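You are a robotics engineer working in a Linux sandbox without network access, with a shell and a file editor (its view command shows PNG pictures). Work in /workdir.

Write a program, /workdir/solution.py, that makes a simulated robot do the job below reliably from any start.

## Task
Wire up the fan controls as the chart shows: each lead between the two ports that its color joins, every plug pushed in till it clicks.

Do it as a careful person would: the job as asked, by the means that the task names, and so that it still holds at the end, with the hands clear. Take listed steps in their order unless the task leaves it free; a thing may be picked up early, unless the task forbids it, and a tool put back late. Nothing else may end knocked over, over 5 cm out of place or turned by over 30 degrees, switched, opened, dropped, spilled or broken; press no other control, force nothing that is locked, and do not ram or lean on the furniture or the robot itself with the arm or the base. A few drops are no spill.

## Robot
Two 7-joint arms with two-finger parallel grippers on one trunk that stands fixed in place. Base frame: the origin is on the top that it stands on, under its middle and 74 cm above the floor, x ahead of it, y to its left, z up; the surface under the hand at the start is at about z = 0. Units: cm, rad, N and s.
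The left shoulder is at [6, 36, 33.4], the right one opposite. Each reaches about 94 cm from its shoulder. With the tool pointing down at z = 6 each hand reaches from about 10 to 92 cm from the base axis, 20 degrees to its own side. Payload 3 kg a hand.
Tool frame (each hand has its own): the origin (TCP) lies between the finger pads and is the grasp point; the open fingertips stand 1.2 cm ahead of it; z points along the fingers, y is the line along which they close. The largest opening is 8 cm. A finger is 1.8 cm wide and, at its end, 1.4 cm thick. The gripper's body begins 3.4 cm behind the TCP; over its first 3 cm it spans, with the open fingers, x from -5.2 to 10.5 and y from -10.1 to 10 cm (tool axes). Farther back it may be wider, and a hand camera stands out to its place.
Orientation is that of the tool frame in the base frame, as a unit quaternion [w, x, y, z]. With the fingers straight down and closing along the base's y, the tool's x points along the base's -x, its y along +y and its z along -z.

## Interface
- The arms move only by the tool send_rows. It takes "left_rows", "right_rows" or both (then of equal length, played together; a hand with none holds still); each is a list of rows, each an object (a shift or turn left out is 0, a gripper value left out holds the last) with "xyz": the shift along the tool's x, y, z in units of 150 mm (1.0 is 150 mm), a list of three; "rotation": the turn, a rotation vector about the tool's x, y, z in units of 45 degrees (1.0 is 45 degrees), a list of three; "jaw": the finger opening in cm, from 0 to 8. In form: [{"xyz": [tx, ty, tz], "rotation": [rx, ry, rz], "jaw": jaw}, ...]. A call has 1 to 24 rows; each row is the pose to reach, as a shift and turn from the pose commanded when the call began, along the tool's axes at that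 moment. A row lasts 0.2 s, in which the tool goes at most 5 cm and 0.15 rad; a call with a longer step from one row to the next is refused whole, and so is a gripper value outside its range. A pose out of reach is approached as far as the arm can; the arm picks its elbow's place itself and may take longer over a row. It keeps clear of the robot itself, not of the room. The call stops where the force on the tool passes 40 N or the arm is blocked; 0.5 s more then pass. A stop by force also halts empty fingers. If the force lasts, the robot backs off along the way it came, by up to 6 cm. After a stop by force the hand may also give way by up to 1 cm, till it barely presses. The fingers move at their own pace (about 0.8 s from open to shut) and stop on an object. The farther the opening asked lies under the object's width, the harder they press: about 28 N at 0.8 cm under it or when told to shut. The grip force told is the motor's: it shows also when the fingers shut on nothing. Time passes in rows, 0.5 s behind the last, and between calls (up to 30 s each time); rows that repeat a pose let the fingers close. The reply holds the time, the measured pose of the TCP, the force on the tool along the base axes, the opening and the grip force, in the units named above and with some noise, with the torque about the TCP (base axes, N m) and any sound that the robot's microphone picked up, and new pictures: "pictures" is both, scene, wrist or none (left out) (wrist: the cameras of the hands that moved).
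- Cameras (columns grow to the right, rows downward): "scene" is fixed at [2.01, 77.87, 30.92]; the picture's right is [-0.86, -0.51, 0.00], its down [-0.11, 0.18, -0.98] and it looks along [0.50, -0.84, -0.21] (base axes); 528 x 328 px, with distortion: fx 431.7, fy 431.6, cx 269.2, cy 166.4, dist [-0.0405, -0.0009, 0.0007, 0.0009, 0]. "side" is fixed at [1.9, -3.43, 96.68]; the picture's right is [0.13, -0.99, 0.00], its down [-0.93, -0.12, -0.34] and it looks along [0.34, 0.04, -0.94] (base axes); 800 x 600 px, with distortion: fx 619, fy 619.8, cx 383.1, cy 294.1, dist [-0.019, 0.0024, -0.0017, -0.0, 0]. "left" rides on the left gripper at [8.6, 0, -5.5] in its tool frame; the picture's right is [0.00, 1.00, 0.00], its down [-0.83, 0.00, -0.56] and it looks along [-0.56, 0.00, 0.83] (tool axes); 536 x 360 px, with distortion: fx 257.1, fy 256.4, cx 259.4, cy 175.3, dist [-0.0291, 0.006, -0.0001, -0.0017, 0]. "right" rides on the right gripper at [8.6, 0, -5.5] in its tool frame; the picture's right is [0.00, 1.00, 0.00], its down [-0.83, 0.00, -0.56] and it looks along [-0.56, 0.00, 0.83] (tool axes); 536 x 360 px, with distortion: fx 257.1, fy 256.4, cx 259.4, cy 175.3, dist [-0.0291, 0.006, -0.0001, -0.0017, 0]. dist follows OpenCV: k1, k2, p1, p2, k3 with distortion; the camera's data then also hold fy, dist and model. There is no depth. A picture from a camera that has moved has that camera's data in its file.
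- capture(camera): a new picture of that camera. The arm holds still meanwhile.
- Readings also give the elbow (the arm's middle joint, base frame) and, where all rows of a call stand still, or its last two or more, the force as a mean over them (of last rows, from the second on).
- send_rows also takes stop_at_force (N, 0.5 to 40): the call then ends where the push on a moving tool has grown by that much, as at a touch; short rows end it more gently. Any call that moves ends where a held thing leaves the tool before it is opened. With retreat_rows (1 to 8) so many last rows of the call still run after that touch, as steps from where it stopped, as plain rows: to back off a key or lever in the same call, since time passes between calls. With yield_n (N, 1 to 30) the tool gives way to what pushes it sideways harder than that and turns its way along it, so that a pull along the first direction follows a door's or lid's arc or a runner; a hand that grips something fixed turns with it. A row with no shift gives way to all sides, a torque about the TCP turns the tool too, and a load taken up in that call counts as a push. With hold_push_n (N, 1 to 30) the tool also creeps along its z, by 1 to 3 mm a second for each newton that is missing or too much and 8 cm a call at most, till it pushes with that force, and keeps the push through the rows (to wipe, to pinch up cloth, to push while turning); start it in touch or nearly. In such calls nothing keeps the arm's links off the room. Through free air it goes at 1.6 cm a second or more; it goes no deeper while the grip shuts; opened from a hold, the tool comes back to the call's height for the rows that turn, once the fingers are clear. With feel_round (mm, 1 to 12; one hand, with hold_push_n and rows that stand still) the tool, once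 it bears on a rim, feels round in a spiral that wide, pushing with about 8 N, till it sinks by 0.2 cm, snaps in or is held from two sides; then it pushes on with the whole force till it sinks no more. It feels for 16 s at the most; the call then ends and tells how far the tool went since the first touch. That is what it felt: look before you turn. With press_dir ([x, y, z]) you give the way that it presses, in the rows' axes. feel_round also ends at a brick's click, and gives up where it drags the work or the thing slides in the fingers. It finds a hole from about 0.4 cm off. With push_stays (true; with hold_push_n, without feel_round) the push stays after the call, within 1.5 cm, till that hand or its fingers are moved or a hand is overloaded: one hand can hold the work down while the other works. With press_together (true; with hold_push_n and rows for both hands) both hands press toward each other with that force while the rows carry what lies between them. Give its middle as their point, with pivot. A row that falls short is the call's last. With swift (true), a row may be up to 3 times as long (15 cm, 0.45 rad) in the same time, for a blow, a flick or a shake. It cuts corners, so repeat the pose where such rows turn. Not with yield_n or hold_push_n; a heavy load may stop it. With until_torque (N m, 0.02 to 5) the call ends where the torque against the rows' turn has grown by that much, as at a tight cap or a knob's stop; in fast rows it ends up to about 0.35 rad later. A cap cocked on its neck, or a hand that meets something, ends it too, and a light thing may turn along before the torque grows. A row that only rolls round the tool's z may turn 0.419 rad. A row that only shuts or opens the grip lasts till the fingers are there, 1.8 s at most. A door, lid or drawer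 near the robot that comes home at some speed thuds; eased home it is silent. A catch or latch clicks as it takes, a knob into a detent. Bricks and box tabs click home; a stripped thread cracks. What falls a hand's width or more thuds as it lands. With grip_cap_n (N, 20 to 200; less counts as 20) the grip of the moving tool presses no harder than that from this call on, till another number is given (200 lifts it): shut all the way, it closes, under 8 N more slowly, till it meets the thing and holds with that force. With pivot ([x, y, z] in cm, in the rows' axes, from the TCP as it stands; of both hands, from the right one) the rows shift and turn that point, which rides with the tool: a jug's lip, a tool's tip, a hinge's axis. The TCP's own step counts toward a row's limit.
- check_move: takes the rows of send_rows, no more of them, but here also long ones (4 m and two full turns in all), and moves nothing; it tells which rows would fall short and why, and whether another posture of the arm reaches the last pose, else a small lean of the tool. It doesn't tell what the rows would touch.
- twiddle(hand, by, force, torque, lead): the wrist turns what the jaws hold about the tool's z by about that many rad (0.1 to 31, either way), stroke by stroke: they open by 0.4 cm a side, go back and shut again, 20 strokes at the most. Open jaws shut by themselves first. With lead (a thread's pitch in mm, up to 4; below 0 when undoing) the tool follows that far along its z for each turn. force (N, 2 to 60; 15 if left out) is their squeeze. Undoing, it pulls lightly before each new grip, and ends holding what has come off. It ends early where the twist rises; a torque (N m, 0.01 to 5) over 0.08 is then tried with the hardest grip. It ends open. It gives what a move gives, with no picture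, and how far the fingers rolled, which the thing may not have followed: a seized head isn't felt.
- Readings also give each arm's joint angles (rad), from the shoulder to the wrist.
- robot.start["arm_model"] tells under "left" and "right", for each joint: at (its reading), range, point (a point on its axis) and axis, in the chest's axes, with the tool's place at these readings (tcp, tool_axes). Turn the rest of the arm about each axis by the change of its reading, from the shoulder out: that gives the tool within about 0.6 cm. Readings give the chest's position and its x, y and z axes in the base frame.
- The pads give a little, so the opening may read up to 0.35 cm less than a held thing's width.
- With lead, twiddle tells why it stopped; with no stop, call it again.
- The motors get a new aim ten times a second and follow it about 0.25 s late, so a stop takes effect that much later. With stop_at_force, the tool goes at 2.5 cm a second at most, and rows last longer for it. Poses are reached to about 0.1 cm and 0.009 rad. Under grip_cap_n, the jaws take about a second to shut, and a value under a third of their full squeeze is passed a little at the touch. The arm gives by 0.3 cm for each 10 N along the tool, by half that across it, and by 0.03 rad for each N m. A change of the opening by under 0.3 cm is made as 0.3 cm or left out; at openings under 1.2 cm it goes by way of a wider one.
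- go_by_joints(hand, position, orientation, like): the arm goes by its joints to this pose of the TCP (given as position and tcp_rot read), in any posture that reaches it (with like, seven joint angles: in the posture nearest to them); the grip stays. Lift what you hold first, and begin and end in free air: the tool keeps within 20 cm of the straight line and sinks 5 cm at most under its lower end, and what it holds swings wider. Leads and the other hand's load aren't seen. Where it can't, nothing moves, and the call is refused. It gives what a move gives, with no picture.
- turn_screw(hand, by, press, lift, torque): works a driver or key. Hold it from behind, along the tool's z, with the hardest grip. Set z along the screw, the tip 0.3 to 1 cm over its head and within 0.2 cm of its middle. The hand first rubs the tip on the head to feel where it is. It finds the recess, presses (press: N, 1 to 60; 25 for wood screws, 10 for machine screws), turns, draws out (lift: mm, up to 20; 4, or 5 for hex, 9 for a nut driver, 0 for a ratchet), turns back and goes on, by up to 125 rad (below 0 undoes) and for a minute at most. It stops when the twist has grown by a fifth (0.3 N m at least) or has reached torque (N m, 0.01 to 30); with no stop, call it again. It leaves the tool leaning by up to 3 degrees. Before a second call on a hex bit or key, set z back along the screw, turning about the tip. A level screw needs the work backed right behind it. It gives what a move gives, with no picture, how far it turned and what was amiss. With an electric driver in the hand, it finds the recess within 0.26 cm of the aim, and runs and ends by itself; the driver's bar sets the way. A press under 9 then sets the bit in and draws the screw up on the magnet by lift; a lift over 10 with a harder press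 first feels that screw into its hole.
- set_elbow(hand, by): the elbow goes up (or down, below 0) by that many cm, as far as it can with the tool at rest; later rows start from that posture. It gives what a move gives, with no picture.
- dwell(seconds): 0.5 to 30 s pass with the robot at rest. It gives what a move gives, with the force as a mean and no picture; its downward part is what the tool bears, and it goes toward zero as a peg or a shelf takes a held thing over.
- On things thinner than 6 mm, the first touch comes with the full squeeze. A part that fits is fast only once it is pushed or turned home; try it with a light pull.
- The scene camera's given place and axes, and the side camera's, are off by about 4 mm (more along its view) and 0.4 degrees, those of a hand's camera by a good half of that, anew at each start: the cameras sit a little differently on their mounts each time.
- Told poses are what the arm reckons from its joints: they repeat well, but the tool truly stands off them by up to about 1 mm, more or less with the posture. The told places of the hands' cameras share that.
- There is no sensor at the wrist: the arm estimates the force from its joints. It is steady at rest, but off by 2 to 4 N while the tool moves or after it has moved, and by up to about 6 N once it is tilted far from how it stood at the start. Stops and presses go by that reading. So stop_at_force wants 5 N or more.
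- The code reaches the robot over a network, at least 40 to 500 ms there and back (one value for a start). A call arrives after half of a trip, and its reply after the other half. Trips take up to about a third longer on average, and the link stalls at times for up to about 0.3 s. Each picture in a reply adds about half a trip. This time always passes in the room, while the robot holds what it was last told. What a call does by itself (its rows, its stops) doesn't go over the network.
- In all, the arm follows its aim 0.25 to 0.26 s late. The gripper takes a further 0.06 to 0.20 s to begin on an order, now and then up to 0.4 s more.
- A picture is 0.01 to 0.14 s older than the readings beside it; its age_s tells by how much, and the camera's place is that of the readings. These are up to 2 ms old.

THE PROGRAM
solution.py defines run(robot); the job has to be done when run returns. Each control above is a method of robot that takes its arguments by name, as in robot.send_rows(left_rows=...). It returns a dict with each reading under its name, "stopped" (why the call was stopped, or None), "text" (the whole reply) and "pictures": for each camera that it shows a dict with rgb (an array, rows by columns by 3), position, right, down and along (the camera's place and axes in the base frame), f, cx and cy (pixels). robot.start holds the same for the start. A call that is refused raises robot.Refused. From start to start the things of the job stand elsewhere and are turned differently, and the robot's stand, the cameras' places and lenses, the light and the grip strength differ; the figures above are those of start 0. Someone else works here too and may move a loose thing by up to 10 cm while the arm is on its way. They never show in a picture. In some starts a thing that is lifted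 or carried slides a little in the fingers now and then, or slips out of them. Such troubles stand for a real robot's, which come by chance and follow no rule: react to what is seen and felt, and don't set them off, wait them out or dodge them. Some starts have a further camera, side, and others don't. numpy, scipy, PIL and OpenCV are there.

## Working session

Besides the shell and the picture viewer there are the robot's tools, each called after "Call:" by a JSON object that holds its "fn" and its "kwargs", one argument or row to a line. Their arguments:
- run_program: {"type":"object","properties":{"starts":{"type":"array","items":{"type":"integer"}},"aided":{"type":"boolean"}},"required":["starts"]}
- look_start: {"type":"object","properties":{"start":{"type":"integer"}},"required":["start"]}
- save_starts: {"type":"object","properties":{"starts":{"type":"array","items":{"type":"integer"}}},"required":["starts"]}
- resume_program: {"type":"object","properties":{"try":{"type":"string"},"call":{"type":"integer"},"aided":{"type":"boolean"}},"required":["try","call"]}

Start 0 reads:
time: 0.0
left_position: [54.12, 26.17, 32.77]
left_tcp_rot: [-0.001, 0.002, 1.0, 0.001]
left_force: [0.0, 0.0, 0.0]
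left_ft_torque: [0.0, 0.0, 0.0]
left_width: 8.0
left_gripper_force: 0.1
left_joint angles: [0.103, -0.161, 0.096, 2.265, 0.016, 1.038, 0.187]
left_elbow: [8.9, 34.89, 65.9]
right_position: [59.57, -21.42, 24.96]
right_tcp_rot: [0.0, -0.001, 1.0, 0.0]
right_force: [0.0, 0.0, 0.0]
right_ft_torque: [0.0, 0.0, 0.0]
right_width: 8.0
right_gripper_force: 0.1
right_joint angles: [0.192, 0.117, 0.075, 2.145, -0.012, 0.88, 0.272]
right_elbow: [17.5, -33.09, 63.79]
chest position: [0.01, -0.0, 33.38]
chest axes: [[1.0, 0.0004, 0.0], [-0.0004, 1.0, 0.0], [0.0, 0.0, 1.0]]
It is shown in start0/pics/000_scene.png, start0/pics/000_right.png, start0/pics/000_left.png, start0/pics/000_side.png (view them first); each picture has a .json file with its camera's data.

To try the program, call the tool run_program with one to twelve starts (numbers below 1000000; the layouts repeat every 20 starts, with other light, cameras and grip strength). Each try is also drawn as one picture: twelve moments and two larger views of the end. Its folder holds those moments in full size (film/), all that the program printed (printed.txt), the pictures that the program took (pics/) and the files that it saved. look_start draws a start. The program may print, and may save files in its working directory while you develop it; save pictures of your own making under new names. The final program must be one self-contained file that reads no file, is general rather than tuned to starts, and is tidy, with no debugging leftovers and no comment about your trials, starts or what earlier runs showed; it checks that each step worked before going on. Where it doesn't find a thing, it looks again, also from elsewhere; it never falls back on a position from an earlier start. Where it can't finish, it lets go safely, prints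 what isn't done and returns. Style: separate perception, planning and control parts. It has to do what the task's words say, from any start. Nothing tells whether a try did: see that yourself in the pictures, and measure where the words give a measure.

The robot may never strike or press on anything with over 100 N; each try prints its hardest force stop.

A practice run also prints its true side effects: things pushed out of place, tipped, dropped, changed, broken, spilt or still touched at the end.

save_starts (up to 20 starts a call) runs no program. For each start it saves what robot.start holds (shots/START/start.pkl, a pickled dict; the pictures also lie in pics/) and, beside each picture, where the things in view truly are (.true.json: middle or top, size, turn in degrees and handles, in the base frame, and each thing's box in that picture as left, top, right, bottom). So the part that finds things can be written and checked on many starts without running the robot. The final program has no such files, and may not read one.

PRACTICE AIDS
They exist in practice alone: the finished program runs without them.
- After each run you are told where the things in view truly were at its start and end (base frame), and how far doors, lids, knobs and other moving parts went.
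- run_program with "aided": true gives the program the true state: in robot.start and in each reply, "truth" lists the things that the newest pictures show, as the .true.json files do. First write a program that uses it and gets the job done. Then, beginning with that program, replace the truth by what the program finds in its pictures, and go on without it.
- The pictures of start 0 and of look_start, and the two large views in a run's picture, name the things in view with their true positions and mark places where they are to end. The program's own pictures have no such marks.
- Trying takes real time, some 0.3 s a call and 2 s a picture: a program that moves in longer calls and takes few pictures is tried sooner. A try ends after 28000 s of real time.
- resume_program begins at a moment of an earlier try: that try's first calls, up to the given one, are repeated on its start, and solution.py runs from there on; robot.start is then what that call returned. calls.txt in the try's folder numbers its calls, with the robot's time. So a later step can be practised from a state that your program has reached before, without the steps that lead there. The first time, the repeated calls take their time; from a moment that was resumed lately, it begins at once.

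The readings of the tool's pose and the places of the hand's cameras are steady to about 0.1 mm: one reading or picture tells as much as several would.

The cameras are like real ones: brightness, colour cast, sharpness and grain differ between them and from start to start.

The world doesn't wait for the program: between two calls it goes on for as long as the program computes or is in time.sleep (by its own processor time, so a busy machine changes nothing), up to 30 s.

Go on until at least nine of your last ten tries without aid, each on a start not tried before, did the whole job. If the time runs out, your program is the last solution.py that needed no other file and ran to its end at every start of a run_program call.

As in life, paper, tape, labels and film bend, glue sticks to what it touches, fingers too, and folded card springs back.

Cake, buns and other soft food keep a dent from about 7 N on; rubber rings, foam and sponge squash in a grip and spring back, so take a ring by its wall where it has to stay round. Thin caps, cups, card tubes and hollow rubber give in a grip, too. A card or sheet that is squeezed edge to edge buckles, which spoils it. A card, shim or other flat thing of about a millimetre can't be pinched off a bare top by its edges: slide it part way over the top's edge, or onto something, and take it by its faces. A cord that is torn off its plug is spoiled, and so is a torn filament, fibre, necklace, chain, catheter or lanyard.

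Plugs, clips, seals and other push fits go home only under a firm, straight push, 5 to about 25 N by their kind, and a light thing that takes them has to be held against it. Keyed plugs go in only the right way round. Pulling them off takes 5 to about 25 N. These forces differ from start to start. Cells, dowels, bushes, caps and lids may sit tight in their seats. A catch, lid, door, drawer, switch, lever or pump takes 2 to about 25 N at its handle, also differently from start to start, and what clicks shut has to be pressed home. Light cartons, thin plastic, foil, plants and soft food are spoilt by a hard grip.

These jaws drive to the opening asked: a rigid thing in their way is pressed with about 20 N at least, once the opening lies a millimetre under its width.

```bash
cd /workdir; ls -laR . | head -50; cat start0/pics/*.json; nproc; free -g; python3 -V; pip list 2>/dev/null
```

```text
.:
total 16
drwxr-xr-x  4 agent agent 4096 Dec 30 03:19 .
drwxr-xr-x 22 root  root  4096 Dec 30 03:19 ..
drwxr-xr-x  2 agent agent 4096 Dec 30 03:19 pics
drwxr-xr-x  3 agent agent 4096 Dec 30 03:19 start0

./pics:
total 8
drwxr-xr-x 2 agent agent 4096 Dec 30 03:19 .
drwxr-xr-x 4 agent agent 4096 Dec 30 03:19 ..

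./start0:
total 12
drwxr-xr-x 3 agent agent 4096 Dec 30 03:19 .
drwxr-xr-x 4 agent agent 4096 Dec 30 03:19 ..
drwxr-xr-x 2 agent agent 4096 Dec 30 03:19 pics

./start0/pics:
total 1500
drwxr-xr-x 2 agent agent   4096 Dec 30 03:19 .
drwxr-xr-x 3 agent agent   4096 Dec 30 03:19 ..
-rw-r--r-- 1 agent agent    270 Jan  1  1970 000_left.json
-rw-r--r-- 1 agent agent 280112 Jan  1  1970 000_left.png
-rw-r--r-- 1 agent agent    269 Jan  1  1970 000_right.json
-rw-r--r-- 1 agent agent 232478 Jan  1  1970 000_right.png
-rw-r--r-- 1 agent agent    274 Jan  1  1970 000_scene.json
-rw-r--r-- 1 agent agent 243301 Jan  1  1970 000_scene.png
-rw-r--r-- 1 agent agent    268 Jan  1  1970 000_side.json
-rw-r--r-- 1 agent agent 748678 Jan  1  1970 000_side.png
{"position": [45.53, 26.17, 38.23], "right": [0.004, 1.0, 0.0029], "down": [0.8272, -0.0049, 0.5619], "along": [0.5619, 0.0002, -0.8272], "f": 257.1, "cx": 259.4, "cy": 175.3, "fy": 256.4, "dist": [-0.0291, 0.006, -0.0001, -0.0017, 0], "model": "radial", "age_s": 0.038}{"position": [51.11, -21.41, 30.37], "right": [-0.0011, 1.0, 0.0005], "down": [0.827, 0.0007, 0.5622], "along": [0.5622, 0.001, -0.827], "f": 257.1, "cx": 259.4, "cy": 175.3, "fy": 256.4, "dist": [-0.0291, 0.006, -0.0001, -0.0017, 0], "model": "radial", "age_s": 0.051}{"position": [2.01, 77.87, 30.92], "right": [-0.8624, -0.5063, 0.0], "down": [-0.1054, 0.1795, -0.9781], "along": [0.4952, -0.8435, -0.2082], "f": 431.7, "cx": 269.2, "cy": 166.4, "fy": 431.6, "dist": [-0.0405, -0.0009, 0.0007, 0.0009, 0], "model": "radial", "age_s": 0.088}{"position": [1.9, -3.43, 96.68], "right": [0.1292, -0.9916, 0.0], "down": [-0.932, -0.1215, -0.3414], "along": [0.3385, 0.0441, -0.9399], "f": 619.0, "cx": 383.1, "cy": 294.1, "fy": 619.8, "dist": [-0.019, 0.0024, -0.0017, -0.0, 0], "model":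 "radial", "age_s": 0.089}2
               total        used        free      shared  buff/cache   available
Mem:               3           0           3           0           0           3
Swap:              0           0           0
Python 3.13.15
```

View /workdir/start0/pics/000_scene.png

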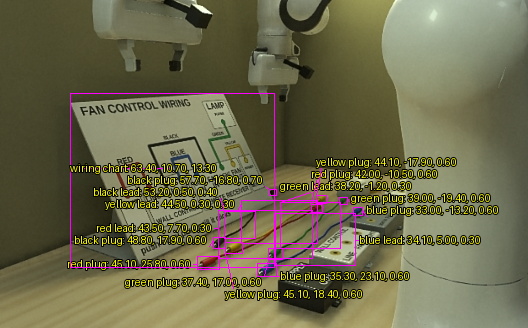

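View /workdir/start0/pics/000_side.png

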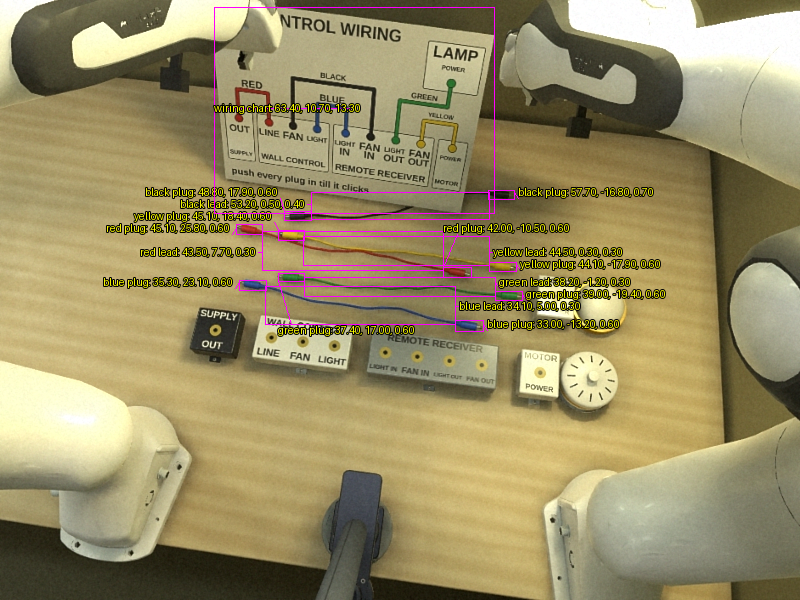

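View /workdir/start0/pics/000_left.png

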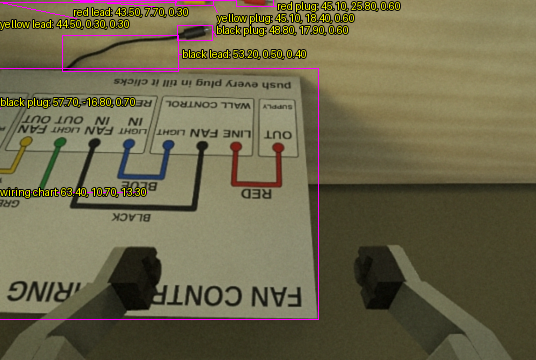

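View /workdir/start0/pics/000_right.png

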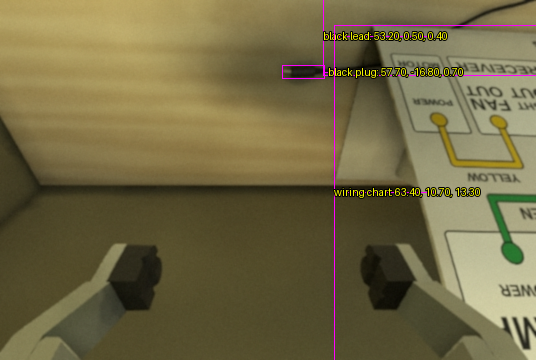

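Call:
{"fn": "save_starts", "kwargs": {
  "starts": [0,1,2,3,4,5,6,7,8,9,10,11,12,13,14,15,16,17,18,19]
}}

```text
shots/0: start.pkl, pics/000_scene.true.json, pics/000_right.true.json, pics/000_left.true.json, pics/000_side.true.json
shots/1: start.pkl, pics/000_scene.true.json, pics/000_right.true.json, pics/000_left.true.json, pics/000_side.true.json
shots/2: start.pkl, pics/000_scene.true.json, pics/000_right.true.json, pics/000_left.true.json, pics/000_side.true.json
shots/3: start.pkl, pics/000_scene.true.json, pics/000_right.true.json, pics/000_left.true.json, pics/000_side.true.json
shots/4: start.pkl, pics/000_scene.true.json, pics/000_right.true.json, pics/000_left.true.json, pics/000_side.true.json
shots/5: start.pkl, pics/000_scene.true.json, pics/000_right.true.json, pics/000_left.true.json, pics/000_side.true.json
shots/6: start.pkl, pics/000_scene.true.json, pics/000_right.true.json, pics/000_left.true.json, pics/000_side.true.json
shots/7: start.pkl, pics/000_scene.true.json, pics/000_right.true.json, pics/000_left.true.json, pics/000_side.true.json
shots/8: start.pkl, pics/000_scene.true.json, pics/000_right.true.json, pics/000_left.true.json, pics/000_side.true.json
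shots/9: start.pkl, pics/000_scene.true.json, pics/000_right.true.json, pics/000_left.true.json, pics/000_side.true.json
shots/10: start.pkl, pics/000_scene.true.json, pics/000_right.true.json, pics/000_left.true.json, pics/000_side.true.json
shots/11: start.pkl, pics/000_scene.true.json, pics/000_right.true.json, pics/000_left.true.json, pics/000_side.true.json
shots/12: start.pkl, pics/000_scene.true.json, pics/000_right.true.json, pics/000_left.true.json, pics/000_side.true.json
shots/13: start.pkl, pics/000_scene.true.json, pics/000_right.true.json, pics/000_left.true.json, pics/000_side.true.json
shots/14: start.pkl, pics/000_scene.true.json, pics/000_right.true.json, pics/000_left.true.json, pics/000_side.true.json
shots/15: start.pkl, pics/000_scene.true.json, pics/000_right.true.json, pics/000_left.true.json, pics/000_side.true.json
shots/16: start.pkl, pics/000_scene.true.json, pics/000_right.true.json, pics/000_left.true.json, pics/000_side.true.json
shots/17: start.pkl, pics/000_scene.true.json, pics/000_right.true.json, pics/000_left.true.json, pics/000_side.true.json
shots/18: start.pkl, pics/000_scene.true.json, pics/000_right.true.json, pics/000_left.true.json, pics/000_side.true.json
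shots/19: start.pkl, pics/000_scene.true.json, pics/000_right.true.json, pics/000_left.true.json, pics/000_side.true.json
```

```bash
cd /workdir; ls shots/*/pics | head -30; cat shots/0/pics/000_side.true.json; python3 -c "
import pickle
for s in range(20):
    d=pickle.load(open(f'shots/{s}/start.pkl','rb'))
    if s==0:
        for k,v in d.items():
            if k!='pictures': print(k,v)
    print(s,{k:(v['rgb'].shape,v['position']) for k,v in d['pictures'].items()})
import cv2,scipy,numpy,PIL
print(cv2.__version__,scipy.__version__,numpy.__version__,PIL.__version__)
"; fc-list | head; find / -name "*.ttf" 2>/dev/null | head
```

```text
shots/0/pics:
000_left.json
000_left.png
000_left.true.json
000_right.json
000_right.png
000_right.true.json
000_scene.json
000_scene.png
000_scene.true.json
000_side.json
000_side.png
000_side.true.json

shots/1/pics:
000_left.json
000_left.png
000_left.true.json
000_right.json
000_right.png
000_right.true.json
000_scene.json
000_scene.png
000_scene.true.json
000_side.json
000_side.png
000_side.true.json

shots/10/pics:
000_left.json
{"time_s": 0.0, "things": [{"name": "blue lead", "centre": [34.1, 5.0, 0.3], "corners": [[33.1, -11.1, 0.6], [33.1, -11.1, 0.6], [35.2, 21.0, 0.6], [35.2, 21.0, 0.6]], "top_z": 0.7, "box": [265, 286, 455, 324]}, {"name": "blue plug", "centre": [35.3, 23.1, 0.6], "size": [1.3, 1.3, 4.6], "yaw": 176.0, "tilt": 90, "foot_top_z": [-0.1, 1.4], "box": [239, 280, 266, 290]}, {"name": "blue plug", "centre": [33.0, -13.2, 0.6], "size": [1.3, 1.3, 4.6], "yaw": -3.0, "tilt": 90, "foot_top_z": [-0.1, 1.4], "box": [455, 320, 483, 331]}, {"name": "green lead", "centre": [38.2, -1.2, 0.3], "corners": [[37.5, 14.9, 0.6], [38.9, -17.3, 0.6], [38.9, -17.3, 0.6], [37.5, 14.9, 0.6]], "top_z": 0.7, "box": [304, 277, 495,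 296]}, {"name": "green plug", "centre": [37.4, 17.0, 0.6], "size": [1.3, 1.3, 4.6], "yaw": -178.0, "tilt": 90, "foot_top_z": [-0.1, 1.4], "box": [278, 273, 304, 281]}, {"name": "green plug", "centre": [39.0, -19.4, 0.6], "size": [1.3, 1.3, 4.6], "yaw": 3.0, "tilt": 90, "foot_top_z": [-0.1, 1.4], "box": [495, 291, 522, 300]}, {"name": "red lead", "centre": [43.5, 7.7, 0.3], "corners": [[42.2, -8.4, 0.6], [42.2, -8.4, 0.6], [44.9, 23.7, 0.6], [44.9, 23.7, 0.6]], "top_z": 0.7, "box": [262, 231, 443, 270]}, {"name": "red plug", "centre": [45.1, 25.8, 0.6], "size": [1.3, 1.3, 4.6], "yaw": 174.0, "tilt": 90, "foot_top_z": [-0.1, 1.4], "box": [236, 224, 262, 234]}, {"name": "red plug", "centre": [42.0, -10.5, 0.6], "size": [1.3, 1.3, 4.6], "yaw": -4.0, "tilt": 90, "foot_top_z": [-0.1, 1.4], "box": [443, 267, 471, 277]}, {"name": "yellow lead", "centre": [44.5, 0.3, 0.3], "corners": [[45.0, 16.4, 0.6], [44.2, -15.8, 0.6], [44.2, -15.8, 0.6], [45.0, 16.4, 0.6]], "top_z": 0.7, "box": [303, 236, 489, 265]}, {"name": "yellow plug", "centre": [45.1, 18.4, 0.6], "size": [1.3, 1.3, 4.6], "yaw": 177.0, "tilt": 90, "foot_top_z": [-0.1, 1.4], "box": [278, 230, 304, 240]}, {"name": "yellow plug", "centre": [44.1, -17.9, 0.6], "size": [1.3, 1.3, 4.6], "yaw": -1.0, "tilt": 90, "foot_top_z": [-0.1, 1.4], "box": [489, 262, 516, 271]}, {"name": "black lead", "centre": [53.2, 0.5, 0.4], "corners": [[49.2, 15.9, 0.6], [57.6, -14.7, 0.7], [57.6, -14.7, 0.7], [49.2, 15.9, 0.6]], "top_z": 0.7, "box": [311, 192, 489, 219]}, {"name": "black plug", "centre": [48.8, 17.9, 0.6], "size": [1.3, 1.3, 4.6], "yaw": -169.0, "tilt": 90, "foot_top_z": [-0.2, 1.5], "box": [284, 211, 311, 220]}, {"name": "black plug", "centre": [57.7, -16.8, 0.7], "size": [1.3, 1.3, 4.6], "yaw": 1.0, "tilt": 90, "foot_top_z": [-0.3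, 1.6], "box": [488, 190, 514, 199]}, {"name": "wiring chart", "centre": [63.4, 10.7, 13.3], "size": [42.0, 19.3, 26.5], "yaw": -92.0, "tilt": 0, "foot_top_z": [0.0, 26.5], "box": [214, 7, 494, 213]}]}stopped None
text time: 0.0
left_position: [54.12, 26.17, 32.77]
left_tcp_rot: [-0.001, 0.002, 1.0, 0.001]
left_force: [0.0, 0.0, 0.0]
left_ft_torque: [0.0, 0.0, 0.0]
left_width: 8.0
left_gripper_force: 0.1
left_joint angles: [0.103, -0.161, 0.096, 2.265, 0.016, 1.038, 0.187]
left_elbow: [8.9, 34.89, 65.9]
right_position: [59.57, -21.42, 24.96]
right_tcp_rot: [0.0, -0.001, 1.0, 0.0]
right_force: [0.0, 0.0, 0.0]
right_ft_torque: [0.0, 0.0, 0.0]
right_width: 8.0
right_gripper_force: 0.1
right_joint angles: [0.192, 0.117, 0.075, 2.145, -0.012, 0.88, 0.272]
right_elbow: [17.5, -33.09, 63.79]
chest position: [0.01, -0.0, 33.38]
chest axes: [[1.0, 0.0004, 0.0], [-0.0004, 1.0, 0.0], [0.0, 0.0, 1.0]]
time 0.0
left_position [54.12, 26.17, 32.77]
left_tcp_rot [-0.001, 0.002, 1.0, 0.001]
left_force [0.0, 0.0, 0.0]
left_ft_torque [0.0, 0.0, 0.0]
left_width 8.0
left_gripper_force 0.1
left_joint angles [0.103, -0.161, 0.096, 2.265, 0.016, 1.038, 0.187]
left_elbow [8.9, 34.89, 65.9]
right_position [59.57, -21.42, 24.96]
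right_tcp_rot [0.0, -0.001, 1.0, 0.0]
right_force [0.0, 0.0, 0.0]
right_ft_torque [0.0, 0.0, 0.0]
right_width 8.0
right_gripper_force 0.1
right_joint angles [0.192, 0.117, 0.075, 2.145, -0.012, 0.88, 0.272]
right_elbow [17.5, -33.09, 63.79]
chest position [0.01, -0.0, 33.38]
chest axes [[1.0, 0.0004, 0.0], [-0.0004, 1.0, 0.0], [0.0, 0.0, 1.0]]
arm_model {'left': {'at': [0.10297, -0.16109, 0.09617, 2.26474, 0.01536, 1.03865, 0.1864], 'range': [[-2.86234, 2.86234], [-1.72788, 1.72788], [-2.86234, 2.86234], [0.10472, 3.03687], [-2.86234, 2.86234], [-0.57596, 3.12414], [-3.64774, 2.07694]], 'point': [[6.0, 36.0, 0.0], [6.0, 36.0, 0.0], [0.96, 36.52, 31.19], [8.94, 34.9, 32.51], [45.51, 27.76, 20.09], [45.51, 27.76, 20.09], [54.14, 26.12, 9.37]], 'axis': [[0.0, 0.0, -1.0], [0.1029, 0.9947, 0.0], [0.1595, -0.0165, -0.9871], [0.1966, 0.9804, 0.0154], [-0.8457, 0.1616, 0.5085], [0.189, 0.982, 0.0022], [0.0009, -0.0024, 1.0]], 'slides': [False, False, False, False, False, False, False], 'tcp': [54.13, 26.15, -0.63], 'tool_axes': [[-1.0, 0.0038, 0.0009], [0.0038, 1.0, 0.0024], [-0.0009, 0.0024, -1.0]]}, 'right': {'at': [0.19216, 0.11729, 0.07435, 2.14588, -0.01169, 0.87965, 0.2721], 'range': [[-2.86234, 2.86234], [-1.72788, 1.72788], [-2.86234, 2.86234], [0.10472, 3.03687], [-2.86234, 2.86234], [-0.57596, 3.12414], [-3.64774, 2.07694]], 'point': [[6.0, -36.0, 0.0], [6.0, -36.0, 0.0], [9.63, -35.29, 31.39], [17.53, -33.13, 30.42], [51.1, -23.82, 12.27], [51.1, -23.82, 12.27], [59.56, -21.45, 1.56]], 'axis': [[0.0, 0.0, 1.0], [-0.191, 0.9816, 0.0], [0.1149, 0.0224, 0.9931], [-0.2629, 0.9648, 0.0087], [0.7414, 0.2078, -0.6381], [-0.27, 0.9629, -0.0002], [-0.0008, -0.0005, -1.0]], 'slides': [False, False, False, False, False, False, False], 'tcp': [59.55, -21.46, -8.44], 'tool_axes':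 [[-1.0, -0.0013, 0.0008], [-0.0013, 1.0, -0.0005], [-0.0008, -0.0005, -1.0]]}}
0 {'scene': ((328, 528, 3), array([ 2.01, 77.87, 30.92])), 'right': ((360, 536, 3), array([ 51.11, -21.41,  30.37])), 'left': ((360, 536, 3), array([45.53, 26.17, 38.23])), 'side': ((600, 800, 3), array([ 1.9 , -3.43, 96.68]))}
1 {'scene': ((328, 528, 3), array([30.65, 75.8 , 64.16])), 'right': ((360, 536, 3), array([ 44.04, -26.96,  31.95])), 'left': ((360, 536, 3), array([45.87, 20.83, 31.58])), 'side': ((600, 800, 3), array([  9.52, -12.32, 104.28]))}
2 {'scene': ((328, 528, 3), array([-9.2 ,  0.15, 89.62])), 'right': ((360, 536, 3), array([ 42.43, -31.59,  40.84])), 'left': ((360, 536, 3), array([55.43, 16.01, 38.97])), 'side': ((600, 800, 3), array([ 49.15,  -2.91, 102.16]))}
3 {'scene': ((328, 528, 3), array([19.86, 74.11, 59.57])), 'right': ((360, 536, 3), array([ 40.42, -26.79,  35.8 ])), 'left': ((360, 536, 3), array([42.31, 23.4 , 31.67])), 'side': ((600, 800, 3), array([ 3.53, 22.13, 97.75]))}
4 {'scene': ((328, 528, 3), array([10.17, 78.14, 39.12])), 'right': ((360, 536, 3), array([ 40.45, -24.62,  34.58])), 'left': ((360, 536, 3), array([53.25, 20.11, 38.15])), 'side': ((600, 800, 3), array([  9.98,   1.51, 100.17]))}
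5 {'scene': ((328, 528, 3), array([14.86, 67.09, 76.36])), 'right': ((360, 536, 3), array([ 43.1 , -26.56,  40.04])), 'left': ((360, 536, 3), array([53.8 , 29.92, 38.22])), 'side': ((600, 800, 3), array([  3.47,  13.81, 102.1 ]))}
6 {'scene': ((328, 528, 3), array([29.53, 66.34, 72.94])), 'right': ((360, 536, 3), array([ 50.11, -26.67,  34.6 ])), 'left': ((360, 536, 3), array([54.25, 23.19, 36.97])), 'side': ((600, 800, 3), array([-13.26,  -0.88, 129.96]))}
7 {'scene': ((328, 528, 3), array([26.02, 64.64, 73.05])), 'right': ((360, 536, 3), array([ 39.97, -20.  ,  36.54])), 'left': ((360, 536, 3), array([43.66, 20.19, 33.65])), 'side': ((600, 800, 3), array([-12.95, -17.03, 128.99]))}
8 {'scene': ((328, 528, 3), array([14.97, 70.85, 62.72])), 'right': ((360, 536, 3), array([ 46.67, -21.57,  34.43])), 'left': ((360, 536, 3), array([54.85, 23.47, 35.63])), 'side': ((600, 800, 3), array([ 21.34,  -1.07, 104.23]))}
9 {'scene': ((328, 528, 3), array([29.24, 71.98, 58.37])), 'right': ((360, 536, 3), array([ 41.14, -16.83,  40.67])), 'left': ((360, 536, 3), array([44.08, 23.69, 37.35])), 'side': ((600, 800, 3), array([ 3.31, 14.15, 95.33]))}
10 {'scene': ((328, 528, 3), array([14.63, 75.43, 31.63])), 'right': ((360, 536, 3), array([ 48.73, -38.21,  35.3 ])), 'left': ((360, 536, 3), array([57.08, 13.69, 39.78])), 'side': ((600, 800, 3), array([ 10.9, -10.4, 102.9]))}
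11 {'scene': ((328, 528, 3), array([ 27.18,   3.5 , 103.34])), 'right': ((360, 536, 3), array([ 54.23, -24.47,  33.57])), 'left': ((360, 536, 3), array([43.31, 23.46, 39.2 ])), 'side': ((600, 800, 3), array([ 3.33, 60.06, 70.76]))}
12 {'scene': ((328, 528, 3), array([29.08, 62.31, 74.34])), 'right': ((360, 536, 3), array([ 49.33, -24.12,  32.01])), 'left': ((360, 536, 3), array([46.91, 17.5 , 30.96])), 'side': ((600, 800, 3), array([ 2.55,  0.28, 97.42]))}
13 {'scene': ((328, 528, 3), array([17.37, 74.77, 37.13])), 'right': ((360, 536, 3), array([ 40.13, -26.7 ,  36.18])), 'left': ((360, 536, 3), array([54.2 , 13.31, 32.47])), 'side': ((600, 800, 3), array([13.05,  0.28, 99.01]))}
14 {'scene': ((328, 528, 3), array([ 6.5 , 68.81, 67.22])), 'right': ((360, 536, 3), array([ 40.4 , -26.92,  31.26])), 'left': ((360, 536, 3), array([53.07, 26.86, 38.87])), 'side': ((600, 800, 3), array([4.8390e+01, 6.0000e-02, 1.0552e+02]))}
15 {'scene': ((328, 528, 3), array([17.65, 56.09, 80.75])), 'right': ((360, 536, 3), array([ 56.08, -23.77,  33.82])), 'left': ((360, 536, 3), array([41.7 , 18.46, 40.87])), 'side': ((600, 800, 3), array([ 11.55,  -6.24, 101.12]))}
16 {'scene': ((328, 528, 3), array([24.77, 71.95, 63.79])), 'right': ((360, 536, 3), array([ 41.36, -22.36,  32.93])), 'left': ((360, 536, 3), array([47.75, 26.47, 35.97])), 'side': ((600, 800, 3), array([ 11.02,  15.44, 100.  ]))}
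17 {'scene': ((328, 528, 3), array([15.61, 80.58, 30.85])), 'right': ((360, 536, 3), array([ 40.24, -19.83,  37.48])), 'left': ((360, 536, 3), array([42.7 , 17.21, 37.49])), 'side': ((600, 800, 3), array([ 7.53, -5.23, 99.72]))}
18 {'scene': ((328, 528, 3), array([ 5.61, 67.6 , 68.35])), 'right': ((360, 536, 3), array([ 51.57, -23.15,  35.51])), 'left': ((360, 536, 3), array([49.07, 17.11, 36.37])), 'side': ((600, 800, 3), array([  7.07, -14.54,  99.17]))}
19 {'scene': ((328, 528, 3), array([10.1 , 56.88, 68.61])), 'right': ((360, 536, 3), array([ 48.29, -38.29,  30.74])), 'left': ((360, 536, 3), array([46.01,  4.41, 34.16])), 'side': ((600, 800, 3), array([ 20.39, -17.74, 103.13]))}
4.12.0 1.16.1 2.3.5 12.3.0
```

```bash
cd /workdir; mkdir -p tmp; cat > tmp/mos.py <<'E'
import pickle,cv2,numpy as np
for g in range(5):
    ims=[]
    for s in range(4*g,4*g+4):
        d=pickle.load(open(f'shots/{s}/start.pkl','rb'))
        im=d['pictures']['side']['rgb'][:,:,::-1].copy()
        cv2.putText(im,str(s),(10,40),0,1.2,(0,0,255),2)
        ims.append(im)
    cv2.imwrite(f'tmp/side{g}.png',np.vstack([np.hstack(ims[:2]),np.hstack(ims[2:])]))
E
python3 tmp/mos.py
```

```text
(no output)
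```

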